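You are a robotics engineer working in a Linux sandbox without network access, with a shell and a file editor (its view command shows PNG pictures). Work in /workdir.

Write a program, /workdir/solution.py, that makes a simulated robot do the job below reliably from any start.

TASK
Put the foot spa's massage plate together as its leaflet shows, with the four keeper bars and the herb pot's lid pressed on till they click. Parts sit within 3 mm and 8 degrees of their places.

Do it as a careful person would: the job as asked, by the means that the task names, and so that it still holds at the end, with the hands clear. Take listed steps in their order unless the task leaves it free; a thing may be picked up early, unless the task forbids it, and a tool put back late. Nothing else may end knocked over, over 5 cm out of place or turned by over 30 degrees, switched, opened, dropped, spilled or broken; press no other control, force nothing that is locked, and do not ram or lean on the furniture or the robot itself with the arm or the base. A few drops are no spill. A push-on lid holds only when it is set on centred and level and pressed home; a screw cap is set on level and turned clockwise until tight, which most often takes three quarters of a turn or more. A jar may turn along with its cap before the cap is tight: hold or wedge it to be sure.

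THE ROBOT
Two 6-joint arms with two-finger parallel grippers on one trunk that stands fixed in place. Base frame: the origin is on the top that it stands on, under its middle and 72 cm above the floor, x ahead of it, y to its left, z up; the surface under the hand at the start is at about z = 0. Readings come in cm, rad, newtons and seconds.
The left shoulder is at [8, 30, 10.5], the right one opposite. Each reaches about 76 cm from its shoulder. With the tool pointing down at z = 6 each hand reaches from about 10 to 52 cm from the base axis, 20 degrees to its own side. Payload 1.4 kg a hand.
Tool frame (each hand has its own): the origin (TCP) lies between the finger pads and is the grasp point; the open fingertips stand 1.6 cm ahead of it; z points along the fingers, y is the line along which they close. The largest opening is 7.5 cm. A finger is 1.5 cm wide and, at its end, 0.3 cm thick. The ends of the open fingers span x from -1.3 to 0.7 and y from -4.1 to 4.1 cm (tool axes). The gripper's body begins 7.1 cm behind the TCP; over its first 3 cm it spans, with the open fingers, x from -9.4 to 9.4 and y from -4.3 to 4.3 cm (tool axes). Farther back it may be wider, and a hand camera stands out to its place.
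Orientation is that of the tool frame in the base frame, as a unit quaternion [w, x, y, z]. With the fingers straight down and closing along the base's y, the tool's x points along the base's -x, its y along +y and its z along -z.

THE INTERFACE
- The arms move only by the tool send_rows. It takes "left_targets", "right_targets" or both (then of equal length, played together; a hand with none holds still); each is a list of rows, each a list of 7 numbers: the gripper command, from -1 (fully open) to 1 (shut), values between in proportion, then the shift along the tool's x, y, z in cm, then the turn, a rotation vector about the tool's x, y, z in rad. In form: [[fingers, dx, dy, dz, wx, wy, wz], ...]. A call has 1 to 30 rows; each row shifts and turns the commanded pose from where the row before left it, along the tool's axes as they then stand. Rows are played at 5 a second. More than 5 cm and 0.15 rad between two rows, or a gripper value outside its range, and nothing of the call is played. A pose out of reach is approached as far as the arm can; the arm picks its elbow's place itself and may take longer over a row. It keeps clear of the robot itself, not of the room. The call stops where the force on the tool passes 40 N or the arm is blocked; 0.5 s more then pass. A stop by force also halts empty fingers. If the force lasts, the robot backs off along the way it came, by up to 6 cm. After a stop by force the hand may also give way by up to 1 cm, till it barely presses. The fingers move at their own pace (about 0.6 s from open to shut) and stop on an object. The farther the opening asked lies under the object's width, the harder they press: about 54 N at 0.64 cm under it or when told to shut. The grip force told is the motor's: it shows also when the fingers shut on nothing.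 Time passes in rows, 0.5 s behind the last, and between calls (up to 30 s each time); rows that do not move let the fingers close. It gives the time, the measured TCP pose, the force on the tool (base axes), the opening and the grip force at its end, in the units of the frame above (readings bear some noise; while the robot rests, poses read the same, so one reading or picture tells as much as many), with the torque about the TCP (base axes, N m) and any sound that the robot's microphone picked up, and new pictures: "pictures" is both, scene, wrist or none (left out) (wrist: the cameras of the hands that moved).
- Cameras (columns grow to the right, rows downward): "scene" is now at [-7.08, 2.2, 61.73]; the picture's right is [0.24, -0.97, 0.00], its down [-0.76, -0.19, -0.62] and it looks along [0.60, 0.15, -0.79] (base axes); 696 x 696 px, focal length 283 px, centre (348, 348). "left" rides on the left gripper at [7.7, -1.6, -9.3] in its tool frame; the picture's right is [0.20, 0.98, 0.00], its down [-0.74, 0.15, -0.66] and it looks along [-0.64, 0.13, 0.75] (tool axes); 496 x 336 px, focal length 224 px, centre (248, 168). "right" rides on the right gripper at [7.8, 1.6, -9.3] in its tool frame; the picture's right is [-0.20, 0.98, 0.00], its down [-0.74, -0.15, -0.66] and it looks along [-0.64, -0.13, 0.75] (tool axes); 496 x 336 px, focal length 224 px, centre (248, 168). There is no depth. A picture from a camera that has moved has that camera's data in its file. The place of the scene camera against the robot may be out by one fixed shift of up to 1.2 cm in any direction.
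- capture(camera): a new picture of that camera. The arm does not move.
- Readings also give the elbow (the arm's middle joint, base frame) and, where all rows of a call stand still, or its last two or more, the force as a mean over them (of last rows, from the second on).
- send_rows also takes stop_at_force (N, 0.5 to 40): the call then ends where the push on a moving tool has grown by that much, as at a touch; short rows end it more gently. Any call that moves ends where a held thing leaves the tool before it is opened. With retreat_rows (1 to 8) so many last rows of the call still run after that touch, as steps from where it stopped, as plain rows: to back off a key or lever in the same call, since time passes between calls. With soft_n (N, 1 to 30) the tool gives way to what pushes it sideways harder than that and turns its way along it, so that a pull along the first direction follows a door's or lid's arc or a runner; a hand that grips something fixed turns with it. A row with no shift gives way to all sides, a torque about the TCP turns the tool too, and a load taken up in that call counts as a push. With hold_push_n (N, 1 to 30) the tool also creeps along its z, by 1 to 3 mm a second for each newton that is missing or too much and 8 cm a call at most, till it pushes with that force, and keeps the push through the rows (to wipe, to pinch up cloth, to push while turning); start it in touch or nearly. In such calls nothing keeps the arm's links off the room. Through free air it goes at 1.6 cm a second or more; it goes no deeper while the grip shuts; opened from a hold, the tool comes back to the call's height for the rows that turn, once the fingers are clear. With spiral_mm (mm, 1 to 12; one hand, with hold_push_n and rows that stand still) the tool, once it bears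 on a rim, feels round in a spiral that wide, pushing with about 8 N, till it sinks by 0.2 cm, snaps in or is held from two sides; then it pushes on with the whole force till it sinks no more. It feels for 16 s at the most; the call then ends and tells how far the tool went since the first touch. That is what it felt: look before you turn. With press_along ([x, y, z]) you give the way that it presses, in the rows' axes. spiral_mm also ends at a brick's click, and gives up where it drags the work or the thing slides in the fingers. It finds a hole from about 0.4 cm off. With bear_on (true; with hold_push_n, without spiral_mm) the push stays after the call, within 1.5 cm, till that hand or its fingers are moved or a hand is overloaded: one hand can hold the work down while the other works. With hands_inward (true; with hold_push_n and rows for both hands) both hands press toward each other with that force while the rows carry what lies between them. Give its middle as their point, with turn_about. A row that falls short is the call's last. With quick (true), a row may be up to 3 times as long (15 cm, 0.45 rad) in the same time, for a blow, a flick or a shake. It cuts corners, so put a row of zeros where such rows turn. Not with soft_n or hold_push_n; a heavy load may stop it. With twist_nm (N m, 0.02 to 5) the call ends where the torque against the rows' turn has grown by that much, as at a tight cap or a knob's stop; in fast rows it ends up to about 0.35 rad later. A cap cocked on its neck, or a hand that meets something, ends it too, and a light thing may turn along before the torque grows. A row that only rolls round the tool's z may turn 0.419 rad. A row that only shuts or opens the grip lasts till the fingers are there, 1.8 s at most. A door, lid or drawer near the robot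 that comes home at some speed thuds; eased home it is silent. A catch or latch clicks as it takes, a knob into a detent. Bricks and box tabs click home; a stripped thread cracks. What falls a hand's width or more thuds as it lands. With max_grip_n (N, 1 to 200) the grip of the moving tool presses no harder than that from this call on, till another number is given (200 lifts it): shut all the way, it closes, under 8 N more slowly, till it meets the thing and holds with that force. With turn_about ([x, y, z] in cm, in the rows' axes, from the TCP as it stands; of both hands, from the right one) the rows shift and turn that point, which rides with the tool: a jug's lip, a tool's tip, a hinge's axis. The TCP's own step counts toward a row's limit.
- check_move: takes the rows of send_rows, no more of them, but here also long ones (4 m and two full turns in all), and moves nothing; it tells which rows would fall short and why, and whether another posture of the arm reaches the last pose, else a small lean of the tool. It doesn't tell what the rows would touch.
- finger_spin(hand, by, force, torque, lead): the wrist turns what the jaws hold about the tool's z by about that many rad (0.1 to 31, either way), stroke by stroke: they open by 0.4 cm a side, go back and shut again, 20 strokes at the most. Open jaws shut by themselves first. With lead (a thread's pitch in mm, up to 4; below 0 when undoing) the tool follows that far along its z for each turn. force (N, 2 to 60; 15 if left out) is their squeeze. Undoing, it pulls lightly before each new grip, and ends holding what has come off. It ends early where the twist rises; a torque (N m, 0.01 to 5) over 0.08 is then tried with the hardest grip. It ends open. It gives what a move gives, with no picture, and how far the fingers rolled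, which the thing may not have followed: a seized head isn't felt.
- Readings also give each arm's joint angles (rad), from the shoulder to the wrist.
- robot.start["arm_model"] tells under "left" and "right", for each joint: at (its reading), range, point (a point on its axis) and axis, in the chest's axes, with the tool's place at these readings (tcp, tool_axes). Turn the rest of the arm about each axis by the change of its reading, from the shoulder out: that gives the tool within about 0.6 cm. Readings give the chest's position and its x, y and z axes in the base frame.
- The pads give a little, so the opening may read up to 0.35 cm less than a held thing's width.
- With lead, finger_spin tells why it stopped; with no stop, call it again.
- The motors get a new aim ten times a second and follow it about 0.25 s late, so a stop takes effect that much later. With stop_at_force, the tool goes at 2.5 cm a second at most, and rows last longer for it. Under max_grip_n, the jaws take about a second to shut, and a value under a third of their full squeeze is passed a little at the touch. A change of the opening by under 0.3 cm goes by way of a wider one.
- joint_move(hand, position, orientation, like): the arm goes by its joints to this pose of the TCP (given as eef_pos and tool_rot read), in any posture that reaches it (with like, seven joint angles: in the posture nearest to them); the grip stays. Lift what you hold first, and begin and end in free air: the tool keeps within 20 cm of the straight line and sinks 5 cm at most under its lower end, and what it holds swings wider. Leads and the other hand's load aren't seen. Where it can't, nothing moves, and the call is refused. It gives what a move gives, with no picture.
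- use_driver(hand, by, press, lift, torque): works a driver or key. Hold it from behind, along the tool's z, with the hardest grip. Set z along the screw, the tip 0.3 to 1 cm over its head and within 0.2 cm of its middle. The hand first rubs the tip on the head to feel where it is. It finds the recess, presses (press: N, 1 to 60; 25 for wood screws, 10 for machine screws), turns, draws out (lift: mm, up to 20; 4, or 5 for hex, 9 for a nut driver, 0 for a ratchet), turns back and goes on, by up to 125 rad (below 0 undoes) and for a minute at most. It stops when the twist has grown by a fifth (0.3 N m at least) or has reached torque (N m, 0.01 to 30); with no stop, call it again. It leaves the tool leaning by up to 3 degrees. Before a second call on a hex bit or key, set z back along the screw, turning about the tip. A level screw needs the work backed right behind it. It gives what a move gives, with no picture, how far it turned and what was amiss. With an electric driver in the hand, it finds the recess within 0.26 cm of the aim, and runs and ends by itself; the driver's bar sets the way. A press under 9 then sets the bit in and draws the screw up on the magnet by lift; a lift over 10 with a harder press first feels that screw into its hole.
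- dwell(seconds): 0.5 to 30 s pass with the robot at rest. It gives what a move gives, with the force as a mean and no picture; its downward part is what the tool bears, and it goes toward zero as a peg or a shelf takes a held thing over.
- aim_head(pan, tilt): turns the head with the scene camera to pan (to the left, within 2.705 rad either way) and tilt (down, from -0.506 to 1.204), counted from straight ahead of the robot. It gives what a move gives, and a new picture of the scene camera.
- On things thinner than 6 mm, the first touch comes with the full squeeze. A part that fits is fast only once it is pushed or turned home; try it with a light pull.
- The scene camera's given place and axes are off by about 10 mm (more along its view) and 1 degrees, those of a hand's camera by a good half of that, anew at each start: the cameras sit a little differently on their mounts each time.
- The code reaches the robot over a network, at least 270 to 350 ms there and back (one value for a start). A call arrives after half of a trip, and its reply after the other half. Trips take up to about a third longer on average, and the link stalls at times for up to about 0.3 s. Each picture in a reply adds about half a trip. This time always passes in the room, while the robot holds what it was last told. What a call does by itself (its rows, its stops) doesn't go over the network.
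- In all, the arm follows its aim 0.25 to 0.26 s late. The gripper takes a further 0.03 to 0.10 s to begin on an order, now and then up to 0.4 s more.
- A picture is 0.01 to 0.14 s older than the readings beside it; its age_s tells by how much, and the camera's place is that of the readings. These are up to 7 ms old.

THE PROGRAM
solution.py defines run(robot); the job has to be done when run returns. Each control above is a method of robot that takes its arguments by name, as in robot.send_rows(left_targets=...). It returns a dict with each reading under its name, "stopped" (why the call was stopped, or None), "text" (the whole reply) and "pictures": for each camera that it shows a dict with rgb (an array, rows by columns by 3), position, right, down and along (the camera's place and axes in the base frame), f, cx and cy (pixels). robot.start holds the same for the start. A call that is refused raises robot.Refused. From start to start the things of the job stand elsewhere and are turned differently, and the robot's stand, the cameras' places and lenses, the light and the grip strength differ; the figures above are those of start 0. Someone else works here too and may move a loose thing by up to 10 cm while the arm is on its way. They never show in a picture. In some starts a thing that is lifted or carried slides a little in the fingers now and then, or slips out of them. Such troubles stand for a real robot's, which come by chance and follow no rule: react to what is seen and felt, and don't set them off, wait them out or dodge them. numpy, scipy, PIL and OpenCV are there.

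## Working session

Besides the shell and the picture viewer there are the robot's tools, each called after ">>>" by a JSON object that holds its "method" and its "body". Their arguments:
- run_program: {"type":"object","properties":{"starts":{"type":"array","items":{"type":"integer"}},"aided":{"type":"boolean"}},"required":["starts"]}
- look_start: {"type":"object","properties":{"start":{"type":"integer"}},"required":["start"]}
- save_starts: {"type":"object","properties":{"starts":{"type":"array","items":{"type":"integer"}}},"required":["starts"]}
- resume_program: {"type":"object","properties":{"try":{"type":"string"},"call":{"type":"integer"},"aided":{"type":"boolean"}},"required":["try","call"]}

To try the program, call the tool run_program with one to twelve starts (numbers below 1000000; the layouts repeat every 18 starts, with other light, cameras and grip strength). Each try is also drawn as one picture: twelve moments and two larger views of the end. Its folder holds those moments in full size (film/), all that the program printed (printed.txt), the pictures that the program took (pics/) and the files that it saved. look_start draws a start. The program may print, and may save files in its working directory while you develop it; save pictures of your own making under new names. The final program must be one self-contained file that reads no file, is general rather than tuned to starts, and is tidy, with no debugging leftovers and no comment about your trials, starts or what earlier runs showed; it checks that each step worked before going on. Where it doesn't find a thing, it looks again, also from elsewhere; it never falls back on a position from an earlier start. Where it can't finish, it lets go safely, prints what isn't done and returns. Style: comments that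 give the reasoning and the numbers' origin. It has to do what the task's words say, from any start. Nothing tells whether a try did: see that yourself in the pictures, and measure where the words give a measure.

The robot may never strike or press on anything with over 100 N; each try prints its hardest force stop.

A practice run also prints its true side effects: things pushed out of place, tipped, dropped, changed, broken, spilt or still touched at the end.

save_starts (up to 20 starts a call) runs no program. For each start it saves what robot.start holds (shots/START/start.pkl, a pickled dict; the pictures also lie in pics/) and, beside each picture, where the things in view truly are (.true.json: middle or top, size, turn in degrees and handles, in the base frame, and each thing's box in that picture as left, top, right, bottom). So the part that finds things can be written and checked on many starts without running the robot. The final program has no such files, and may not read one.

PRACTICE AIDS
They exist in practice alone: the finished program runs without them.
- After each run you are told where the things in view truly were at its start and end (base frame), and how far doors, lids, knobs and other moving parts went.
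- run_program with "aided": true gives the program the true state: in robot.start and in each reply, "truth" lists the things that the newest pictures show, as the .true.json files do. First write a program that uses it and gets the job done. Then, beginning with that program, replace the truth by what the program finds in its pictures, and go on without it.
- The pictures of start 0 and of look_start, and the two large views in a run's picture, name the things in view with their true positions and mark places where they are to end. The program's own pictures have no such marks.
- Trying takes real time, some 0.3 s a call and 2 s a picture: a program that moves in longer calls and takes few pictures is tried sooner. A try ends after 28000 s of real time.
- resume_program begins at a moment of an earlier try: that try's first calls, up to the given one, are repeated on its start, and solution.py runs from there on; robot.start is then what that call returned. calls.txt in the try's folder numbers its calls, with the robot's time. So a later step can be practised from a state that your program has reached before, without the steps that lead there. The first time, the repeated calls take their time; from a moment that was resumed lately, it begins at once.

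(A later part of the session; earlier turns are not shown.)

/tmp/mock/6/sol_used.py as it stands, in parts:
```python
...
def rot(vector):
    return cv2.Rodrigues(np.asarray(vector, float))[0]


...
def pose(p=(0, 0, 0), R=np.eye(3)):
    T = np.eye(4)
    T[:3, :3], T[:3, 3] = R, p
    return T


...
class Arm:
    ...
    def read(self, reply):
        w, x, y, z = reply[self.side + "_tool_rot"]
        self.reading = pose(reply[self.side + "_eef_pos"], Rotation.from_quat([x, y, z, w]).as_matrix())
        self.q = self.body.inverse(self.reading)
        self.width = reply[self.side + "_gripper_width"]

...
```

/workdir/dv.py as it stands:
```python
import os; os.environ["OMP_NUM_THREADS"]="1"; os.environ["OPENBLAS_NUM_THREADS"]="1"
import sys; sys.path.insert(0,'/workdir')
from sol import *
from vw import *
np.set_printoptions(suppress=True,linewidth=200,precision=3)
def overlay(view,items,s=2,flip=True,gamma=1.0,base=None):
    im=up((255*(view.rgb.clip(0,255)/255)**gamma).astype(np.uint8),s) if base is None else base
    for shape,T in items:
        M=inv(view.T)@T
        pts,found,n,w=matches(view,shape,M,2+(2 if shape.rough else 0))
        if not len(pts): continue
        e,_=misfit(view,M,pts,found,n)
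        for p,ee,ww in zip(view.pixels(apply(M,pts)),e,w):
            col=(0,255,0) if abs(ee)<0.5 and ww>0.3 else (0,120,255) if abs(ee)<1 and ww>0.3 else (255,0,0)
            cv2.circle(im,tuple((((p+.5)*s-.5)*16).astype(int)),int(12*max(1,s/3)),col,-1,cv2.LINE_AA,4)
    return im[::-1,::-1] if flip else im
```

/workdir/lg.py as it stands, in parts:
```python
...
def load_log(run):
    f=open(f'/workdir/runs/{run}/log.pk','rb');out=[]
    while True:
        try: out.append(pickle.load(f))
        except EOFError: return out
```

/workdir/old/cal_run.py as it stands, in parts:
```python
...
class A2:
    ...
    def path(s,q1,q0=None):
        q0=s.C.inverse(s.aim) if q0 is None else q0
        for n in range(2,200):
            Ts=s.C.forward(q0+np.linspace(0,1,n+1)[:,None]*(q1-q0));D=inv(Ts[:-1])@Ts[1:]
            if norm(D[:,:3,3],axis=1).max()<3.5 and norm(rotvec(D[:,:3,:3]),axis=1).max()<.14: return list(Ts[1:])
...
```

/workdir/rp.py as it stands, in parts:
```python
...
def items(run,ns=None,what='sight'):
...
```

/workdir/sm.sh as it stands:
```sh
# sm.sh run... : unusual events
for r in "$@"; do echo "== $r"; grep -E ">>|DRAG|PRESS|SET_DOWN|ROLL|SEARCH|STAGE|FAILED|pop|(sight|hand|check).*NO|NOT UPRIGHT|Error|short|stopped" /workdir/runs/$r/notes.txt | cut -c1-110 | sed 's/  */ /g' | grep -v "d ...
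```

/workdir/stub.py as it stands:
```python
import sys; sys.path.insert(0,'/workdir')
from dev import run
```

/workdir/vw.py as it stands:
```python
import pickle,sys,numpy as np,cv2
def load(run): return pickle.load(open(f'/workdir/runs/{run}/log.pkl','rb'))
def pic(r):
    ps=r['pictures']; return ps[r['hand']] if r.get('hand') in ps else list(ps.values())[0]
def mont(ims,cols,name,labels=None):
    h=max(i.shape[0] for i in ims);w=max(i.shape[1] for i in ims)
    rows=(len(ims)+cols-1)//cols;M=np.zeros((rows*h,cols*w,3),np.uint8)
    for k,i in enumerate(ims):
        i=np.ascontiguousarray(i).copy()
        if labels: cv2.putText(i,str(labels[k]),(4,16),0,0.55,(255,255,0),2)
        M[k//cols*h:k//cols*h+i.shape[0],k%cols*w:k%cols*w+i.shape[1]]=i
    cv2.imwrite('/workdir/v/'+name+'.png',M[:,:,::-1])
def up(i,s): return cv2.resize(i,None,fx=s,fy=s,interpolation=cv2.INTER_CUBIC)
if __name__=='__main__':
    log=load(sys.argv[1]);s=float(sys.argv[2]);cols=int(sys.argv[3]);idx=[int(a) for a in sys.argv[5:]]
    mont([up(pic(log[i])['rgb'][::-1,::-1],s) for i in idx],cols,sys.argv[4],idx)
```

```bash
cd /workdir && cat dev.py | head -150; cp stub.py solution.py
```

```text
import os; os.environ["OMP_NUM_THREADS"]="1"; os.environ["OPENBLAS_NUM_THREADS"]="1"
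import sys,pickle,time,traceback,shutil; sys.path.insert(0,'/workdir')
import sol
from sol import *
cv2.setNumThreads(1)
SPY=[None];F=[None]
def say(*a):
    if F[0] is None: F[0]=open('notes.txt','w')
    print(*a,file=F[0],flush=True)
class Spy:
    def __init__(s,robot): s.r=robot;s.start=robot.start;s.Refused=robot.Refused;s.f=open('log.pk','wb');s.n=0;s.last=robot.start;s.dump(('start',robot.start));s.truth=robot.start.get('truth');s.t=0;SPY[0]=s
    def dump(s,x): pickle.dump(x,s.f);s.f.flush()
    def __getattr__(s,name):
        def call(**kw):
            if os.path.exists('/workdir/LIMIT') and s.n>=int(open('/workdir/LIMIT').read()): raise RuntimeError('limit')
            try: r=getattr(s.r,name)(**kw)
            except s.Refused as e: say('  REFUSED',name,e);raise
            s.n+=1;s.dump(('call',s.n,name,kw,r));s.last=r;s.t=r.get('t',s.t)
            if r.get('truth'): s.truth=r['truth']
            extra=[f'{k}: {v}' for k,v in r.items() if k in('heard','stopped') and v]
            extra+=[l[:160] for l in r['text'].split('\n') if 'out of reach' in l or 'fall short' in l]
            if extra: say(f'    [{s.n} t{s.t}]',*extra)
            return r
        return call
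def tw(e): return '('+' '.join(f'{x:.1f}' for x in e[:3]*10)+' | '+' '.join(f'{x:.1f}' for x in e[3:]/DEG)+')'
def at(T): return '['+' '.join(f'{x:.1f}' for x in T[:3,3])+']'
def posture(arm,T):
    q=arm.body.angles_for(T);return f'tilt {np.arccos(min(1,-T[2,2]))/DEG:.0f} pitch {180-q[1:4].sum()/DEG:.0f} side {q[4]/DEG-90:.0f} roll {q[5]/DEG:.0f}'
LAST=[]
_refine=sol.refine
def refine(view,shape,T,expected,*a,**k):
    f=_refine(view,shape,T,expected,*a,**k);f.shape=shape;f.exp=expected;LAST.append(f);return f
sol.refine=refine
def name_of(shape): return 'keeper bar' if shape is BAR_ON_SIDE else next((k.name for k in STEPS if k.shape is shape),'plate')
def logfit(what,arm,view,fit,VT=None):
    s=SPY[0];s.dump(('fit',s.n,what,arm.side,name_of(getattr(fit,'shape',None)),view.T if VT is None else VT,fit.T,getattr(fit,'exp',fit.T),arm.mount,arm.width,fit.share))
def wrap(cls,name,static=False):
    def deco(f):
        old=getattr(cls,name)
        def new(*a,**k): return f(old,*a,**k)
        setattr(cls,name,staticmethod(new) if static else new)
    return deco
def best(): return max(LAST,key=lambda f:f.share,default=Fit(np.eye(4),0,0,None))
def nearest(T): return min(LAST,key=lambda f:norm(twist_between(f.T,T)*[1,1,.1,3,3,3]),default=Fit(T,0,0,None))
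@wrap(Bench,'fix')
def _(old,self,arm,view,model):
    LAST.clear();before=arm.tool;VT=view.T;ok=old(self,arm,view,model);f=best();logfit('fix',arm,view,f,VT)
    say(f'   {SPY[0].n} fix {arm.side[0]} {f.share:.2f}/{f.count}',tw(twist_between(before,arm.tool)) if ok else 'NO');return ok
ARM=[None,None]
@wrap(Bench,'look')
def _(old,self,arm): ARM[:]=arm,old(self,arm);return ARM[1]
@wrap(Bench,'sight')
def _(old,self,arm,part,view):
    LAST.clear();before=part.T;ok=old(self,arm,part,view);f=nearest(part.T) if ok else best();logfit('sight',arm,view,f)
    say(f'   {SPY[0].n} sight {part.kind.name} {f.share:.2f}/{f.count}',(tw(twist_between(before,part.kind.like(part.T,before)))+at(part.T)+('' if part.upright else ' NOT UPRIGHT')) if ok else 'NO');return ok
@wrap(Bench,'find_in_hand',True)
def _(old,arm,view,*a):
    LAST.clear();before=arm.hold;ok=old(arm,view,*a);f=nearest(arm.tool@arm.hold) if ok else best();logfit('hand',arm,view,f)
    say(f'   {SPY[0].n} hand {f.share:.2f}/{f.count}',tw(twist_between(before,arm.load.kind.like(arm.hold,before))) if ok else 'NO');return ok
@wrap(Bench,'shows_seated')
def _(old,self,arm,view,seat,*a):
    LAST.clear();ok=old(self,arm,view,seat,*a);f=best();logfit('check',arm,view,f)
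    say(f'   {SPY[0].n} check {f.share:.2f}/{f.count}',tw(twist_between(seat.kind.like(seat.T,f.T),f.T)),ok or 'NO');return ok
@wrap(Bench,'spot')
def _(old,self,*a,**k):
    n=len(self.loose);old(self,*a,**k);say(f'  {SPY[0].n} spot',*[p.kind.name.split()[-1 if p.kind in(BAR,POT,LID) else 0]+at(p.T) for p in self.loose[n:]],'| missing',*[k.name for k in STEPS if self.missing(k)>0])
@wrap(Arm,'settle')
def _(old,self,T,*a,**k):
    n=SPY[0].n;old(self,T,*a,**k);say(f'   settled in {SPY[0].n-n}',tw(twist_between(T,self.tool)))
@wrap(Arm,'sink')
def _(old,self,T):
    n=SPY[0].n;old(self,T);say(f'   sunk in {SPY[0].n-n}',tw(twist_between(T,self.tool)))
@wrap(Job,'take')
def _(old,self,arm,part,T):
    say(f'{SPY[0].n} t{SPY[0].t:.0f} TAKE {part.kind.name} {arm.side} {at(part.T)}',posture(arm,T),f'gap {arm.opening-part.kind.width:.1f}',('at %.1f'%((inv(T)@part.T)[0,3]))*(part.kind is BAR));old(self,arm,part,T);say(f'   width {arm.width}')
@wrap(Job,'lower',True)
def _(old,arm,kind,T):
    n=SPY[0].n;say(f'  {n} lower {at(T@arm.hold if arm.load else T)}',posture(arm,T),tw(twist_between(T,arm.tool)));ok=old(arm,kind,T)
    say(f'   lowered in {SPY[0].n-n}',tw(twist_between(T,arm.tool)),SPY[0].last.get(arm.side+'_force'),ok or 'FAILED');return ok
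@wrap(Job,'inspect')
def _(old,self,seat):
    was=seat.filled;say(f'{SPY[0].n} t{SPY[0].t:.0f} INSPECT {seat.kind.name} {at(seat.T)} filled={was}');r=old(self,seat)
    if seat.filled!=was: say(f'{SPY[0].n} >> seat CHANGED to filled={seat.filled}')
    return r
for nm in('set_down','roll','press','drag','recover','search','calibrate'):
    def mk(nm):
        @wrap(Job,nm)
        def _(old,self,*a,**k):
            if nm!='calibrate' or len(a[0].body.sightings)<3: say(f'{SPY[0].n} t{SPY[0].t:.0f} {nm.upper()}')
            return old(self,*a,**k)
    mk(nm)
def _print(*a): say(f'{SPY[0].n} t{SPY[0].t:.0f} >>',*a);print(f'[{SPY[0].n}]',*a)
sol.print=_print
def run(robot):
    shutil.copy('/workdir/sol.py','sol_used.py')
    t=time.process_time()
    try: sol.run(Spy(robot))
    except Exception: say(traceback.format_exc());print(traceback.format_exc()[-500:])
    say('cpu',time.process_time()-t,'t',SPY[0].t)
# ---- staged accidents, chosen by the start number's thousands
def stage(job,kind,targets,drop=.3,pitches=None):
    b=job.bench;part=min((p for p in b.loose if p.kind is kind),key=lambda p:abs(p.T[1,3]-targets[0][1,3]));keep=kind.grips,kind.shallowness
    if pitches:
        idx=[i for i in range(len(kind.grips)) if (i%15)*7-49 in pitches];kind.grips,kind.shallowness=kind.grips[idx],kind.shallowness[idx]
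    job.onward=lambda part:({a:np.full(len(kind.grips),0. if a.side==('left' if targets[0][1,3]>0 else 'right') or abs(targets[0][1,3])<15 else 9.) for a in job.arms},99)
    arm,T=job.approach(part);job.take(arm,part,T);kind.grips,kind.shallowness=keep;del job.onward
    poses=shifted((np.array(targets)[:,None]@kind.spins@inv(arm.hold)).reshape(-1,4,4),drop*EZ)
    cost=awkwardness(arm,poses,[kind.width+.3],b.ground,b.blocks());say('STAGE',kind.name,cost.min())
    if not np.isfinite(cost.min()): return job.set_down(arm)
    P=poses[cost.argmin()];job.go(arm,shifted(P,3*EZ));b.look(arm);arm.settle(P,.15);part.T=shifted(job.let_go(arm),-drop*EZ);b.loose.append(part)
def lying(job,kind,x,y): return [job.bench.plate@pose((x,y,kind.size[2]))@turns(2,a*DEG)@turns(0,np.pi/2) for a in range(0,360,15)]
def flat(job,kind,x,y,z,yaw): return [job.bench.plate@level_pose(kind,(x,y,z+kind.height),yaw*DEG)]
def clear_spot(job,kind):
    s=job.bench.stages(Part(kind,np.eye(4)));g=clearance(s,kind.balls,job.bench.blocks());p=s[np.argmax(g-.02*np.abs(np.abs(s[:,1,3])-15))];return apply(inv(job.bench.plate),p[:3,3])[:2]
SCEN={1:lambda j:(stage(j,POT,lying(j,POT,*clear_spot(j,POT)),.2,(-42,42,-49,49)),stage(j,PUMICE,lying(j,PUMICE,*clear_spot(j,PUMICE)),.2,(-42,42,-49,49)),
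        stage(j,TEAL,flat(j,TEAL,0,-17.2,0,0),1.6)),
      2:lambda j:(stage(j,BROWN,flat(j,BROWN,0,9.4,SLAB,0),2.2),stage(j,BAR,flat(j,BAR,0,-3.3,SLAB,0),2.4),stage(j,LID,flat(j,LID,-3,-8,SLAB,0),3.5),stage(j,ORANGE,flat(j,ORANGE,2,22,0,30),3))}
@wrap(Job,'survey')
def _(old,self):
    old(self);k=int(os.getcwd().split('start')[-1])//1000 if 'start' in os.getcwd() else int(os.environ.get('SCEN',0))
    if k in SCEN and not hasattr(self,'staged'):
        self.staged=True
        try: SCEN[k](self)
        except Trouble as e: say('staging failed',e)
        say('==== STAGED');self.recover()
def number(): return int(os.getcwd().split('start')[-1])//1000 if 'start' in os.getcwd() else int(os.environ.get('SCEN',0))
@wrap(Job,'step')
def _(old,self):
    b=self.bench;done=self.__dict__.setdefault('tricks',set());n=len(b.filled())
    if number()==3:
        if n==3 and 1 not in done:
            done.add(1);seat=[s for s in b.filled() if s.kind is ORANGE][0];seat.filled=False;p=Part(ORANGE,seat.T);b.loose.append(p)
            arm,T=self.approach(p);self.take(arm,p,T);P=shifted(T,[1.6,0,.6]);arm.settle(shifted(P,EZ*2),.3);arm.settle(P,.3);self.let_go(arm);seat.filled=True;say('==== STAGED roller');raise Trouble('staged')
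        if n==8 and 2 not in done:
            done.add(2);max((s for s in b.filled() if s.kind is BAR),key=lambda s:-abs(s.T[1,3]-b.plate[1,3])).filled=False;say('==== STAGED lost bar')
    return old(self)
```

>>> {"method": "run_program", "body": {"starts": [222,219,212], "aided": true}}

```text
start 222: the program ran to its end; ended at 697 s after 300 calls; force stops 0; side effects: none; picture: runs/029_start222/film.png
truly, at the start (base frame, cm): ribbed brown roller middle [51.4, 13.5, 2.6], turned -90.0 degrees; ribbed brown roller middle [39.4, -31.5, 2.6], turned -90.0 degrees; knobbed orange roller middle [51.4, -31.5, 2.6], turned -90.0 degrees; knobbed orange roller middle [39.4, 13.5, 2.6], turned -90.0 degrees; fluted teal roller middle [45.4, 13.5, 2.6], turned -90.0 degrees; fluted teal roller middle [45.4, -31.5, 2.6], turned -90.0 degrees; pumice disc middle [19.8, -11.5, 2.2], turned 31.0 degrees; herb pot middle [30.2, -2.4, 2.3], turned -38.0 degrees; keeper bar middle [32.8, -32.2, 1.5], turned -17.0 degrees; keeper bar middle [53.3, 26.4, 0.6], turned -109.0 degrees; keeper bar middle [20.7, -28.8, 1.2], turned 167.0 degrees; keeper bar middle [29.5, 14.8, 1.5], turned -152.0 degrees; herb pot lid middle [14.6, 0.4, 0.8], turned 106.0 degrees; yellow t-shirt middle [34.6, 35.4, 3.0]; massage plate middle [45.3, -9.0, 2.8], turned -90.0 degrees; massage work board middle [38.5, -9.0, 1.4], turned -90.0 degrees
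truly, at the end (base frame, cm): ribbed brown roller middle [40.4, -1.0, 3.3], turned -90.0 degrees; ribbed brown roller middle [40.3, -17.0, 3.3], turned -90.0 degrees; knobbed orange roller middle [45.4, -17.0, 3.3], turned -90.0 degrees; knobbed orange roller middle [45.4, -0.9, 3.3], turned -90.0 degrees; fluted teal roller middle [50.4, -1.0, 3.3], turned -90.0 degrees; fluted teal roller middle [50.4, -17.0, 3.3], turned -90.0 degrees; pumice disc middle [41.3, -9.0, 3.2], turned -39.0 degrees; herb pot middle [49.4, -8.9, 2.9], turned 77.0 degrees; keeper bar middle [45.4, -20.5, 4.5], turned -90.0 degrees; keeper bar middle [45.3, -4.5, 4.5], turned -90.0 degrees; keeper bar middle [45.3, -13.5, 4.5], turned 90.0 degrees; keeper bar middle [45.3, 2.5, 4.5], turned -90.0 degrees; herb pot lid middle [49.4, -8.9, 4.6], turned 45.0 degrees; green t-shirt middle [33.9, -51.0, 2.6]; yellow t-shirt middle [34.6, 35.4, 3.0]; folded child's t-shirt middle [59.0, -54.0, 3.1], turned -89.0 degrees
[300] done: all parts are in place; the bars and the lid clicked

start 219: the program ran to its end; ended at 1064 s after 434 calls; force stops 0; side effects: none; picture: runs/029_start219/film.png
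truly, at the start (base frame, cm): ribbed brown roller middle [51.4, 18.5, 2.6], turned -90.0 degrees; ribbed brown roller middle [39.4, -26.5, 2.6], turned -90.0 degrees; knobbed orange roller middle [51.4, -26.5, 2.6], turned -90.0 degrees; knobbed orange roller middle [39.4, 18.5, 2.6], turned -90.0 degrees; fluted teal roller middle [45.4, 18.5, 2.6], turned -90.0 degrees; fluted teal roller middle [45.4, -26.5, 2.6], turned -90.0 degrees; pumice disc middle [31.2, 10.9, 2.6], turned 73.0 degrees; herb pot middle [32.0, -23.0, 2.3], turned 165.0 degrees; keeper bar middle [23.4, -0.7, 1.5], turned 55.0 degrees; keeper bar middle [11.1, 5.2, 0.6], turned -172.0 degrees; keeper bar middle [16.2, -22.2, 1.1], turned 93.0 degrees; keeper bar middle [25.5, 15.5, 1.5], turned 2.0 degrees; herb pot lid middle [12.1, -10.4, 0.8], turned -9.0 degrees; yellow t-shirt middle [34.6, 40.4, 3.0]; green t-shirt middle [33.9, -46.0, 2.6]; massage plate middle [45.3, -4.0, 2.8], turned -90.0 degrees
truly, at the end (base frame, cm): ribbed brown roller middle [40.4, 4.0, 3.3], turned 90.0 degrees; ribbed brown roller middle [40.4, -12.0, 3.3], turned -91.0 degrees; knobbed orange roller middle [45.3, -12.0, 3.3], turned 90.0 degrees; knobbed orange roller middle [45.4, 4.0, 3.3], turned -91.0 degrees; fluted teal roller middle [50.5, 4.0, 3.3], turned -90.0 degrees; fluted teal roller middle [50.4, -12.1, 3.3], turned 90.0 degrees; pumice disc middle [41.3, -4.0, 3.2], turned 97.0 degrees; herb pot middle [49.4, -4.1, 2.9], turned -172.0 degrees; keeper bar middle [45.4, 7.4, 4.5], turned 90.0 degrees; keeper bar middle [45.4, -15.6, 4.5], turned 89.0 degrees; keeper bar middle [45.4, 0.4, 4.5], turned -90.0 degrees; keeper bar middle [45.4, -8.6, 4.5], turned -91.0 degrees; herb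 pot lid middle [49.4, -4.1, 4.6], turned -178.0 degrees; green t-shirt middle [33.9, -46.0, 2.6]; yellow t-shirt middle [34.6, 40.4, 3.0]; folded child's t-shirt middle [59.0, -49.0, 3.1], turned -89.0 degrees
[227] trouble: the keeper bar slipped out of the fingers
[269] trouble: the keeper bar is not where it was seen
[434] done: all parts are in place; the bars and the lid clicked

start 212: the program ran to its end; ended at 842 s after 358 calls; force stops 0; side effects: none; picture: runs/029_start212/film.png
truly, at the start (base frame, cm): ribbed brown roller middle [51.4, 23.5, 2.6], turned -90.0 degrees; ribbed brown roller middle [39.4, -21.5, 2.6], turned -90.0 degrees; knobbed orange roller middle [51.4, -21.5, 2.6], turned -90.0 degrees; knobbed orange roller middle [39.4, 23.5, 2.6], turned -90.0 degrees; fluted teal roller middle [45.4, 23.5, 2.6], turned -90.0 degrees; fluted teal roller middle [45.4, -21.5, 2.6], turned -90.0 degrees; pumice disc middle [16.0, -13.5, 1.7], turned -106.0 degrees; herb pot middle [25.0, -6.7, 2.3], turned -79.0 degrees; keeper bar middle [31.5, -18.5, 1.5], turned 3.0 degrees; keeper bar middle [27.6, 22.3, 1.5], turned 171.0 degrees; keeper bar middle [25.5, -18.5, 1.5], turned -3.0 degrees; keeper bar middle [18.4, 21.1, 0.6], turned -168.0 degrees; herb pot lid middle [8.2, -8.8, 0.8], turned 108.0 degrees; green t-shirt middle [33.9, -41.0, 2.6]; yellow t-shirt middle [34.6, 45.4, 3.0]; folded child's t-shirt middle [59.0, -44.0, 3.1], turned -89.0 degrees
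truly, at the end (base frame, cm): ribbed brown roller middle [40.4, 9.0, 3.3], turned -90.0 degrees; ribbed brown roller middle [40.4, -7.0, 3.3], turned -89.0 degrees; knobbed orange roller middle [45.4, -7.0, 3.3], turned 90.0 degrees; knobbed orange roller middle [45.4, 9.0, 3.3], turned -90.0 degrees; fluted teal roller middle [50.4, 9.0, 3.3], turned -90.0 degrees; fluted teal roller middle [50.4, -7.1, 3.3], turned 90.0 degrees; pumice disc middle [41.4, 1.0, 3.2], turned -115.0 degrees; herb pot middle [49.4, 1.0, 2.9], turned 3.0 degrees; keeper bar middle [45.3, -3.5, 4.5], turned -90.0 degrees; keeper bar middle [45.3, 12.5, 4.5], turned -90.0 degrees; keeper bar middle [45.3, -10.5, 4.5], turned -90.0 degrees; keeper bar middle [45.3, 5.5, 4.5], turned -90.0 degrees; herb pot lid middle [49.4, 1.0, 4.6], turned -60.0 degrees; green t-shirt middle [33.9, -41.0, 2.6]; yellow t-shirt middle [34.6, 45.4, 3.0]; folded child's t-shirt middle [59.0, -44.0, 3.1], turned -89.0 degrees
[290] trouble: the herb pot is not where it was seen
[358] done: all parts are in place; the bars and the lid clicked
```

```bash
cd /workdir && cp final_024.py solution.py; bash sm.sh 029_start222 029_start219 029_start212; awk '/^2[0-9][0-9] t/{p=1} p' runs/029_start219/notes.txt | grep -v -E "settled|sunk|width|fix" | cut -c1-130 | head -90
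```

```text
== 029_start222

== 029_start219
 [227 t540.9] stopped: stopped in row 8 (right hand): the held thing left the tool; the commanded pose is n;227 t541 >> trouble: the keeper bar slipped out of the fingers; [256 t608.6] heard: pop;257 t611 PRESS; 269 sight keeper bar 0.34/88 NO;269 t649 >> trouble: the keeper bar is not where it was seen; 277 sight keeper bar 0.82/56 (-2.7 2.2 0.3 | 0.0 -0.0 0.8)[12.7 -27.6 0.6] NOT UPRIGHT;283 t688 ROLL; [284 t695.2] heard: pop;291 t710 PRESS; lowered in 5 (-2.7 -1.5 -2.3 | -2.0 0.4 0.4) [1.2, 5.4, 17.6] FAILED;304 t750 PRESS; lowered in 5 (-1.5 -3.0 -0.1 | -3.1 1.0 -0.1) [3.0, 4.8, 12.2] FAILED;315 t775 PRESS; 328 sight keeper bar 0.84/88 (2.2 -2.9 -0.0 | -0.0 0.1 0.0)[26.1 20.0 1.4] NOT UPRIGHT;333 t831 ROLL;
== 029_start212
 215 sight keeper bar 0.84/67 (-1.9 0.5 0.0 | 0.0 -0.2 -0.2)[17.3 20.2 0.6] NOT UPRIGHT;220 t520 ROLL;220 t520 SET_DOWN; 230 sight keeper bar 0.94/88 (0.5 1.0 -0.1 | 0.3 0.2 0.3)[27.0 15.9 1.4] NOT UPRIGHT;236 t555 ROLL; 290 sight herb pot 0.56/90 NO;290 t681 >> trouble: the herb pot is not where it was seen;
203 t486 TAKE keeper bar right [12.0 5.7 0.6] tilt 14 pitch 14 side -2 roll -15 gap 1.2 at 2.4
   210 hand 0.94/78 (-0.8 0.1 -0.8 | 0.8 -0.4 -0.2)
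   213 hand 0.90/77 (0.1 -0.1 -0.4 | 0.1 0.2 -0.2)
  213 lower [46.1 -15.5 4.5] tilt 14 pitch 14 side 6 roll 19 (-0.3 -0.4 13.5 | -0.7 0.5 0.0)
    [214 t512.8] heard: snap
   lowered in 1 (-0.2 -0.0 -0.3 | 0.2 -0.1 -0.1) [1.8, 1.3, 11.8] True
   220 sight keeper bar 0.97/118 (-2.3 -2.1 0.5 | 0.2 0.1 1.4)[26.6 15.8 1.5]
221 t526 TAKE keeper bar right [26.6 15.8 1.5] tilt 14 pitch 13 side -5 roll -26 gap 1.2 at -2.4
    [227 t540.9] stopped: stopped in row 8 (right hand): the held thing left the tool; the commanded pose is now the measured one
227 t541 >> trouble: the keeper bar slipped out of the fingers
227 t541 RECOVER
  232 spot pot[33.0 -23.0 2.3] lid[13.3 -10.1 0.8] bar[26.8 13.8 1.5] bar[17.3 -21.8 1.5] pumice[32.3 11.1 2.6] | missing
   236 sight keeper bar 0.97/128 (-1.2 1.1 1.0 | 0.2 -0.4 0.1)[26.7 13.9 1.6]
237 t568 TAKE keeper bar right [26.7 13.9 1.6] tilt 14 pitch 13 side -4 roll -26 gap 1.2 at -2.4
   245 hand 0.97/76 (-0.6 0.3 -1.3 | 0.9 0.2 -0.7)
   248 hand 0.95/76 (-0.1 -0.1 0.2 | 0.9 -0.2 -0.2)
  250 lower [46.1 -8.5 4.5] tilt 14 pitch 13 side 7 roll 30 (-0.1 0.4 13.3 | -0.2 -0.2 -0.3)
    [254 t604.8] heard: snap
   lowered in 4 (-0.7 1.0 -2.3 | 1.0 -0.5 -0.1) [0.1, -0.6, 14.1] True
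    [256 t608.6] heard: pop
257 t611 PRESS
257 t611 INSPECT keeper bar [46.1 -8.5 4.5] filled=True
   259 check 0.93/105 (0.7 -0.0 -0.4 | -2.5 -0.0 -0.5) True
   259 sight keeper bar 0.93/105 (0.0 0.0 0.0 | 0.0 0.0 0.0)[46.1 -8.5 4.5]
  262 lower [45.7 -8.5 6.6] tilt 14 pitch 12 side 9 roll 28 (-0.4 -0.2 10.8 | 0.1 0.0 0.5)
    [263 t626.5] heard: snap
   lowered in 1 (-0.8 -0.6 0.6 | 0.2 0.3 0.0) [-0.5, 0.5, 3.9] True
   269 sight keeper bar 0.34/88 NO
269 t649 >> trouble: the keeper bar is not where it was seen
269 t649 RECOVER
  274 spot pot[33.0 -22.7 2.3] lid[13.3 -10.1 0.8] bar[13.0 -27.8 0.5] pumice[32.3 11.1 2.6] | missing
   277 sight keeper bar 0.82/56 (-2.7 2.2 0.3 | 0.0 -0.0 0.8)[12.7 -27.6 0.6] NOT UPRIGHT
278 t676 TAKE keeper bar right [12.7 -27.6 0.6] tilt 21 pitch -21 side 1 roll 2 gap 1.2 at 5.6
283 t688 ROLL
    [284 t695.2] heard: pop
291 t710 PRESS
291 t710 INSPECT keeper bar [46.3 7.5 4.5] filled=True
   295 check 0.83/125 (-0.2 -0.3 1.7 | 0.5 0.9 0.1) True
   295 sight keeper bar 0.83/125 (0.0 0.0 0.0 | 0.0 0.0 0.0)[46.3 7.5 4.5]
  298 lower [46.4 7.9 6.6] tilt 14 pitch 5 side 16 roll -91 (0.1 0.7 10.4 | 0.3 -0.5 -0.0)
   lowered in 5 (-2.7 -1.5 -2.3 | -2.0 0.4 0.4) [1.2, 5.4, 17.6] FAILED
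304 t750 PRESS
304 t750 INSPECT keeper bar [46.1 -8.5 4.5] filled=True
   306 check 0.82/119 (-0.4 0.1 1.3 | 2.8 -0.3 -0.4) True
   306 sight keeper bar 0.82/119 (0.0 0.0 0.0 | 0.0 0.0 0.0)[46.1 -8.5 4.5]
  309 lower [46.3 -7.7 6.4] tilt 28 pitch 14 side 28 roll -106 (-0.6 0.3 11.2 | 0.1 -0.4 -0.2)
   lowered in 5 (-1.5 -3.0 -0.1 | -3.1 1.0 -0.1) [3.0, 4.8, 12.2] FAILED
315 t775 PRESS
315 t775 INSPECT keeper bar [46.1 -15.5 4.5] filled=True
   319 check 0.89/125 (0.0 -0.1 0.5 | 1.5 0.2 -1.3) True
   319 sight keeper bar 0.89/125 (0.0 0.0 0.0 | 0.0 0.0 0.0)[46.1 -15.5 4.5]
  322 lower [46.1 -15.9 6.6] tilt 14 pitch 2 side -12 roll 98 (0.1 0.6 8.5 | -0.4 0.3 0.2)
    [323 t803.5] heard: snap
   lowered in 1 (-0.9 0.7 0.4 | 1.0 0.4 -0.1) [1.9, -1.3, 7.5] True
   328 sight keeper bar 0.84/88 (2.2 -2.9 -0.0 | -0.0 0.1 0.0)[26.1 20.0 1.4] NOT UPRIGHT
329 t819 TAKE keeper bar left [26.1 20.0 1.4] tilt 0 pitch 4 side 2 roll -50 gap 1.2 at -6.0
333 t831 ROLL
   344 sight keeper bar 0.97/105 (-0.6 5.9 -0.0 | -0.0 0.0 -0.0)[25.4 -15.2 1.4]
345 t864 TAKE keeper bar right [25.4 -15.2 1.4] tilt 21 pitch 15 side 17 roll 45 gap 1.2 at -2.4
   351 hand 0.91/77 (0.4 0.3 -0.5 | 0.0 -0.0 -0.0)
   353 hand 0.85/77 (0.3 0.1 -0.3 | 0.5 0.3 -0.1)
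  355 lower [46.2 0.5 4.5] tilt 21 pitch 17 side 16 roll 40 (0.4 0.2 13.8 | 0.1 -0.0 0.1)
    [356 t890.6] heard: snap
   lowered in 1 (-0.4 -0.4 0.3 | 0.5 -0.2 0.1) [2.0, 3.5, 6.8] True
   362 sight herb pot 0.98/129 (-3.8 -0.3 0.2 | 0.2 -0.3 0.0)[32.6 -22.8 2.3]
363 t902 TAKE herb pot right [32.6 -22.8 2.3] tilt 21 pitch 21 side 5 roll 8 gap 1.2 
   370 hand 0.94/102 (-0.5 0.2 1.2 | 0.0 1.2 -0.0)
   373 hand 0.95/102 (-0.2 0.0 0.2 | -0.2 -0.1 0.1)
  375 lower [50.2 -4.0 2.9] tilt 23 pitch 23 side 3 roll 1 (-0.2 -0.1 11.4 | 0.1 -0.1 -0.1)
   lowered in 1 (-0.1 0.9 -1.1 | -0.0 0.1 0.5) [-0.3, 0.3, 1.6] True
   380 check 0.94/112 (0.1 0.3 0.0 | -0.2 -0.0 -0.0) True
   383 sight pumice disc 0.91/107 (-1.1 -0.2 0.7 | -0.2 -0.2 0.0)[32.2 11.0 2.7]
384 t948 TAKE pumice disc right [32.2 11.0 2.7] tilt 14 pitch 14 side 0 roll -6 gap 1.2 
   392 hand 0.88/83 (-0.1 0.1 0.4 | -0.2 -1.2 0.0)
   396 hand 0.89/84 (0.1 0.3 0.3 | 0.7 -3.1 -0.2)
   398 hand 0.91/86 (-0.1 0.2 0.0 | 0.6 0.4 -0.1)
  402 lower [42.2 -3.9 3.2] tilt 11 pitch 6 side -8 roll -53 (-0.2 -0.1 18.6 | 0.0 0.2 0.0)
   lowered in 1 (-1.4 -0.1 0.2 | 0.1 -0.1 0.1) [2.5, 1.6, 7.4] True
   407 check 0.90/105 (-0.6 -0.4 0.6 | -0.6 0.2 -0.0) True
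   410 sight herb pot lid 0.88/132 (-5.0 1.4 0.1 | 0.3 -0.2 0.0)[12.8 -10.0 0.8]
411 t1007 TAKE herb pot lid right [12.8 -10.0 0.8] tilt 21 pitch -3 side -19 roll 81 gap 1.2 
   419 hand 0.92/124 (-0.0 0.1 0.0 | 0.6 0.7 0.2)
   423 hand 0.91/124 (0.0 -0.0 -0.0 | 0.1 0.0 0.0)
  424 lower [50.2 -4.0 4.6] tilt 20 pitch 6 side 21 roll -109 (-0.0 -0.1 9.4 | -0.2 -0.1 -0.1)
    [429 t1047.7] heard: snap
   lowered in 5 (1.3 -1.2 -2.9 | -1.2 -1.8 0.2) [-1.2, 2.6, 10.8] True
434 t1064 >> done: all parts are in place; the bars and the lid clicked
cpu 47.056440366000004 t 1064.2
```

```bash
cd /workdir && cat lg.py vf.py | head -60; sed -n '/^2[78][0-9] t/,/^30[0-9] t/p' runs/029_start212/notes.txt | cut -c1-140 | head -40; grep spot runs/029_start212/notes.txt | cut -c1-400
```

```text
import pickle
def load_log(run):
    f=open(f'/workdir/runs/{run}/log.pk','rb');out=[]
    while True:
        try: out.append(pickle.load(f))
        except EOFError: return out
"""overlay of logged fits: vf.py run name cols scale n[:what] ..."""
from dv import *; from lg import *; import tr
SH={k.name:k.shape for k in tr.KINDS.values()};SH['plate']=PLATE
def views(L):
    calls={e[1]:e for e in L if e[0]=='call'};fits={}
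    for e in L:
        if e[0]=='fit': fits.setdefault(e[1],[]).append(e)
    return calls,fits
def mkview(calls,f):
    _,n,what,side,name,VT,T,exp,mount,width,share=f[:11];r=calls[n][4]
    if side=='scene': return View(r['pictures']['scene'],VT)
    return View(r['pictures'][side],VT,[(hand_shape(round(width,1)),inv(mount),.15)])
if __name__=='__main__':
    calls,fits=views(load_log(sys.argv[1]));ims=[];s=float(sys.argv[4])
    for a in sys.argv[5:]:
        n=int(a.rstrip('r'));fs=[f for f in fits.get(n,[]) if f[2]!='fix'] or fits.get(n)
        if not fs: p=list(calls[n][4]['pictures'].values())[0]['rgb'];ims.append(up(p[::-1,::-1],s));continue
        f=fs[-1];v=mkview(calls,f);ims.append(overlay(v,[] if a.endswith('r') else [(SH[f[4]],f[6])],s,gamma=.8,flip=f[3]!='scene'))
    mont(ims,int(sys.argv[3]),sys.argv[2],sys.argv[5:])
  3 spot brown[37.6 -22.7 2.4] brown[50.4 22.4 2.4] orange[38.4 22.4 2.4] orange[49.9 -23.2 2.4] teal[44.3 22.2 2.4] teal[43.5 -22.7 2.4] pot[23.6 -7.9 2.3] lid[6.7 -9.9 0.8] bar[29.8 -20.1 1.5] bar[26.6 21.3 1.5] bar[23.8 -19.8 1.5] bar[17.4 20.1 0.5] pumice[14.5 -14.5 1.7] | missing
  295 spot pot[25.6 -13.8 2.3] lid[6.7 -9.9 0.8] pumice[14.5 -14.5 1.7] | missing
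```

```bash
cd /workdir && cat > w1.py <<'E'
from dv import *; from lg import *
L=load_log('029_start219');calls={e[1]:e for e in L if e[0]=='call'}
for n in (214,215,216,217,254,255,256,257,283,284,285):
    _,_,name,kw,r=calls[n];side='right'
    rows=np.array(kw.get('right_targets',[[0]*7]))
    print(n,name,len(rows),r['t'],r['right_eef_pos'],r['right_gripper_width'],r['right_force'],r.get('heard'),r['right_elbow'])
    if r.get('heard'): print('    ',[l for l in r['text'].split('\n') if 'heard' in l])
r=calls[283][4];w,x,y,z=r['right_tool_rot'];T=pose(r['right_eef_pos'],Rotation.from_quat([x,y,z,w]).as_matrix())
for row in calls[284][3]['right_targets']:
    T=T@pose(row[1:4],rot(row[4:]));print(T[:3,3].round(1),T[:3,2].round(2),T[:3,0].round(2))
E
python3 w1.py
```

```text
214 send_rows 8 512.8 [47.57, -15.42, 5.66] 1.11 [1.8, 1.3, 11.8] snap [21.84, -24.19, 31.82]
     ['heard: snap']
215 send_rows 2 514.1 [47.61, -15.54, 5.72] 1.11 [2.5, 1.4, 8.9] None [22.45, -24.33, 32.04]
216 send_rows 4 517.2 [47.65, -15.55, 5.82] 1.82 [-0.1, -0.1, 0.5] None [22.29, -23.82, 32.45]
217 send_rows 8 519.6 [47.33, -15.54, 9.58] 1.82 [-0.2, 0.1, -1.6] None [22.2, -24.39, 32.4]
254 send_rows 3 604.8 [42.53, -8.41, 5.56] 1.12 [0.1, -0.6, 14.1] snap [19.13, -22.41, 33.35]
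     ['heard: snap']
255 send_rows 5 606.7 [42.58, -8.36, 5.78] 1.12 [-1.5, -0.5, -0.8] None [19.23, -22.43, 33.29]
256 send_rows 4 608.6 [42.54, -8.41, 5.74] 1.8 [0.7, 0.4, 0.2] pop [19.2, -22.15, 33.41]
     ['heard: pop']
257 send_rows 8 611.1 [42.14, -8.66, 9.9] 1.8 [0.3, 0.7, -2.2] None [18.45, -22.8, 33.84]
283 send_rows 8 688.1 [19.22, -26.52, 5.93] 1.14 [-0.4, -0.2, -3.8] None [8.29, -29.25, 36.98]
284 send_rows 30 695.2 [22.0, 14.91, 16.3] 1.15 [-0.8, 0.1, 1.4] pop [7.0, -27.19, 36.82]
     ['heard: pop']
285 send_rows 8 697.6 [19.28, 16.49, 5.78] 1.12 [0.5, -0.1, 2.4] None [8.31, -20.73, 35.94]
[ 20.8 -26.    7.8] [-0.26 -0.09 -0.96] [-0.93 -0.23  0.28]
[ 22.2 -25.6   9.8] [-0.21 -0.08 -0.98] [-0.95 -0.24  0.22]
[ 23.3 -25.3  11.9] [-0.15 -0.06 -0.99] [-0.96 -0.24  0.16]
[ 24.2 -25.1  14.1] [-0.09 -0.04 -0.99] [-0.96 -0.24  0.1 ]
[ 24.2 -25.1  14.1] [-0.09 -0.04 -0.99] [-0.96 -0.24  0.1 ]
[ 25.1 -24.8  14.3] [-0.06 -0.03 -1.  ] [-0.93 -0.37  0.07]
[ 26.1 -24.5  14.5] [-0.03 -0.02 -1.  ] [-0.88 -0.48  0.04]
[ 27.2 -24.2  14.8] [ 0.   -0.01 -1.  ] [-0.81 -0.59  0.  ]
[ 28.3 -23.7  15.1] [ 0.03  0.   -1.  ] [-0.73 -0.69 -0.03]
[ 29.4 -23.2  15.4] [ 0.06  0.02 -1.  ] [-0.63 -0.77 -0.05]
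[ 30.5 -22.6  15.7] [ 0.09  0.03 -1.  ] [-0.53 -0.85 -0.08]
[ 31.6 -21.9  16.1] [ 0.12  0.05 -0.99] [-0.41 -0.91 -0.09]
[ 32.7 -21.1  16.6] [ 0.15  0.06 -0.99] [-0.29 -0.95 -0.11]
[ 33.8 -20.2  17.1] [ 0.18  0.08 -0.98] [-0.17 -0.98 -0.11]
[ 33.8 -20.2  17.1] [ 0.18  0.08 -0.98] [-0.17 -0.98 -0.11]
[ 34.7 -17.9  16.4] [ 0.21  0.12 -0.97] [-0.05 -0.99 -0.14]
[ 35.4 -15.5  15.9] [ 0.25  0.17 -0.95] [ 0.08 -0.99 -0.15]
[ 35.9 -13.   15.5] [ 0.27  0.22 -0.94] [ 0.2  -0.97 -0.17]
[ 36.1 -10.4  15.1] [ 0.3   0.27 -0.92] [ 0.31 -0.93 -0.17]
[36.1 -7.8 14.8] [ 0.31  0.32 -0.89] [ 0.43 -0.89 -0.17]
[35.8 -5.1 14.6] [ 0.32  0.38 -0.87] [ 0.53 -0.83 -0.16]
[35.3 -2.5 14.5] [ 0.33  0.43 -0.84] [ 0.63 -0.76 -0.15]
[34.5  0.2 14.5] [ 0.32  0.49 -0.81] [ 0.72 -0.69 -0.13]
[33.4  2.7 14.6] [ 0.32  0.54 -0.78] [ 0.79 -0.6  -0.1 ]
[32.1  5.2 14.7] [ 0.3   0.6  -0.74] [ 0.86 -0.51 -0.07]
[30.5  7.6 14.9] [ 0.28  0.65 -0.71] [ 0.91 -0.42 -0.03]
[28.7  9.8 15.2] [ 0.25  0.7  -0.67] [ 0.95 -0.33  0.02]
[26.7 11.8 15.6] [ 0.22  0.75 -0.63] [ 0.97 -0.23  0.07]
[24.5 13.7 16. ] [ 0.18  0.79 -0.59] [ 0.98 -0.14  0.12]
[22.  15.3 16.5] [ 0.14  0.83 -0.54] [ 0.98 -0.05  0.17]
```

```bash
cd /workdir && cat > w2.py <<'E'
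from dv import *; from lg import *; import glob,os,collections
for d in sorted(glob.glob('runs/*/notes.txt')):
    if 'heard: pop' not in open(d).read(): continue
    run=d.split('/')[1]
    if not os.path.exists(f'runs/{run}/log.pk'): print(run,'no log',[l.strip() for l in open(d) if 'heard: pop' in l]);continue
    try: L=load_log(run)
    except Exception as e: print(run,e);continue
    calls=[e for e in L if e[0]=='call'];last=None
    for _,n,name,kw,r in calls:
        h=str(r.get('heard'))
        if 'snap' in h: last=(n,r['t'])
        if 'pop' in h:
            s='left' if 'left_targets' in kw else 'right'
            print(run,n,name,h,'calls after snap',n-last[0],'dt',round(r['t']-last[1],1),r[s+'_eef_pos'],r[s+'_gripper_width'])
print({name:sorted(r.keys()) for _,n,name,kw,r in calls if name!='send_rows'})
E
python3 w2.py; grep -c "heard: snap" runs/*/notes.txt | awk -F: '{s+=$2} END{print s}'
```

```text
010_start12 no log ['[335 t751.3] heard: pop']
010_start5 no log ['[235 t558.7] heard: pop']
010_start9 no log ['[239 t576.4] heard: pop', '[379 t903.7] heard: pop']
012_start13 no log ['[400 t1000.9] heard: pop']
012_start15 no log ['[208 t526.1] heard: pop']
012_start16 no log ['[214 t520.3] heard: pop']
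012_start4 no log ['[298 t712.4] heard: pop']
012_start5 248 send_rows pop calls after snap 2 dt 3.3 [37.85, 0.12, 6.22] 1.81
013_start15 200 send_rows pop calls after snap 2 dt 3.0 [47.6, -20.96, 5.22] 1.82
013_start16 no log ['[177 t443.0] heard: pop']
013_start2 no log ['[253 t613.7] heard: pop']
013_start6 251 send_rows pop calls after snap 3 dt 5.7 [43.04, -4.79, 10.8] 1.82
014_start12 no log ['[218 t548.4] heard: pop']
014_start14 193 send_rows pop calls after snap 2 dt 3.5 [47.84, -10.83, 5.69] 1.82
014_start14 224 send_rows pop calls after snap 2 dt 4.2 [42.67, -3.78, 5.84] 1.84
014_start7 no log ['[250 t633.5] heard: pop']
018_start47 no log ['[189 t530.6] heard: pop', '[281 t775.3] heard: pop', '[331 t913.9] heard: pop, pop, pop, pop']
021_start54 204 send_rows pop calls after snap 2 dt 3.1 [47.63, 15.98, 5.51] 1.83
021_start54 272 send_rows snap, pop calls after snap 0 dt 0.0 [42.67, 7.18, 5.5] 1.12
022_start55 182 send_rows pop calls after snap 2 dt 3.6 [47.71, -20.51, 5.78] 1.83
022_start58 201 send_rows pop calls after snap 2 dt 3.0 [47.61, -25.68, 5.58] 1.82
022_start60 194 send_rows pop calls after snap 2 dt 3.1 [47.81, -20.59, 6.06] 1.82
029_start219 256 send_rows pop calls after snap 2 dt 3.8 [42.54, -8.41, 5.74] 1.8
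029_start219 284 send_rows pop calls after snap 21 dt 68.7 [22.0, 14.91, 16.3] 1.15
{'aim_head': ['chest axes', 'chest position', 'head pan, tilt', 'left_eef_pos', 'left_elbow', 'left_force', 'left_gripper_force', 'left_gripper_width', 'left_joint angles', 'left_moment', 'left_tool_rot', 'pictures', 'right_eef_pos', 'right_elbow', 'right_force', 'right_gripper_force', 'right_gripper_width', 'right_joint angles', 'right_moment', 'right_tool_rot', 'stopped', 't', 'text', 'truth'], 'capture': ['pictures', 'stopped', 'taken', 'text', 'truth'], 'check_move': ['every row is in reach', 'pictures', 'stopped', 'text', 'truth']}
275
```

```bash
cd /workdir && for f in runs/*/notes.txt; do awk -v r=$(dirname $f | xargs basename) '/heard: snap/{gsub(/\[/,"",$1); s=$1} /heard: pop/{gsub(/\[/,"",$1); if($1-s!=2) print r, $1, $1-s}' $f; done; cat > w3.py <<'E'
from dv import *; from lg import *
L=load_log('029_start219')
for e in L:
    if e[0]=='call' and 214<=e[1]<=330 and e[4].get('truth') and e[4].get('pictures'):
        t=e[4]['truth']
        if e[1]==220: print(t[0] if isinstance(t,list) else list(t.items())[0])
E
python3 w3.py; cat tr.py | head -30
```

```text
010_start12 335 9
010_start5 235 1
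010_start9 239 8
010_start9 379 52
012_start13 400 66
012_start4 298 1
013_start2 253 3
013_start6 251 3
018_start47 281 1
018_start47 331 43
029_start219 284 21
{'name': 'ribbed brown roller', 'centre': [40.4, 4.1, 3.3], 'size': [7.8, 3.0, 3.0], 'yaw': 90.0, 'tilt': 11, 'foot_top_z': [1.5, 5.1]}
from dv import *
import json
KINDS={'ribbed brown roller':BROWN,'knobbed orange roller':ORANGE,'fluted teal roller':TEAL,'keeper bar':BAR,'herb pot':POT,'pumice disc':PUMICE,'herb pot lid':LID}
def things(truth):
    """true poses (tilt direction guessed from the board's edge)"""
    rl=np.array([t['centre'] for t in truth if 'roller' in t['name']]);P=pose((rl[:,0].mean()-.1,rl[:,1].mean(),.9));out=[]
    for t in truth:
        if t['name'] not in KINDS: continue
        k=KINDS[t['name']];c=np.array(t['centre'],float)
        if 'roller' in k.name: out.append((k,yawed(c,(t['yaw']+90)*DEG)@pose(R=k.rest)));continue
        T=yawed(c,(t['yaw']+90)*DEG);l=c-P[:3,3];d=[l[0]-10.2,-23.8-l[0],l[1]-29,-29-l[1]];n=[EX,-EX,EY,-EY][int(np.argmax(d))]
        if k is BAR and t['tilt']==90: T=T@pose(R=rot(EX*np.pi/2))
        elif t['tilt']:
            if k is BAR and t['tilt']<9: n=T[:3,0]*np.sign(T[:3,0]@n)
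            T=nudged(T,np.r_[0,0,0,np.cross(EZ,n)*t['tilt']*DEG])
        out.append((k,T))
    return P,out
def shot(s):
    seen={}
    for c in ['scene','left','right']:
        for t in json.load(open(f'/workdir/shots/{s}/pics/000_{c}.true.json'))['things']: seen[(t['name'],tuple(t['centre']))]=t
    return pickle.load(open(f'/workdir/shots/{s}/start.pkl','rb')),list(seen.values())
```

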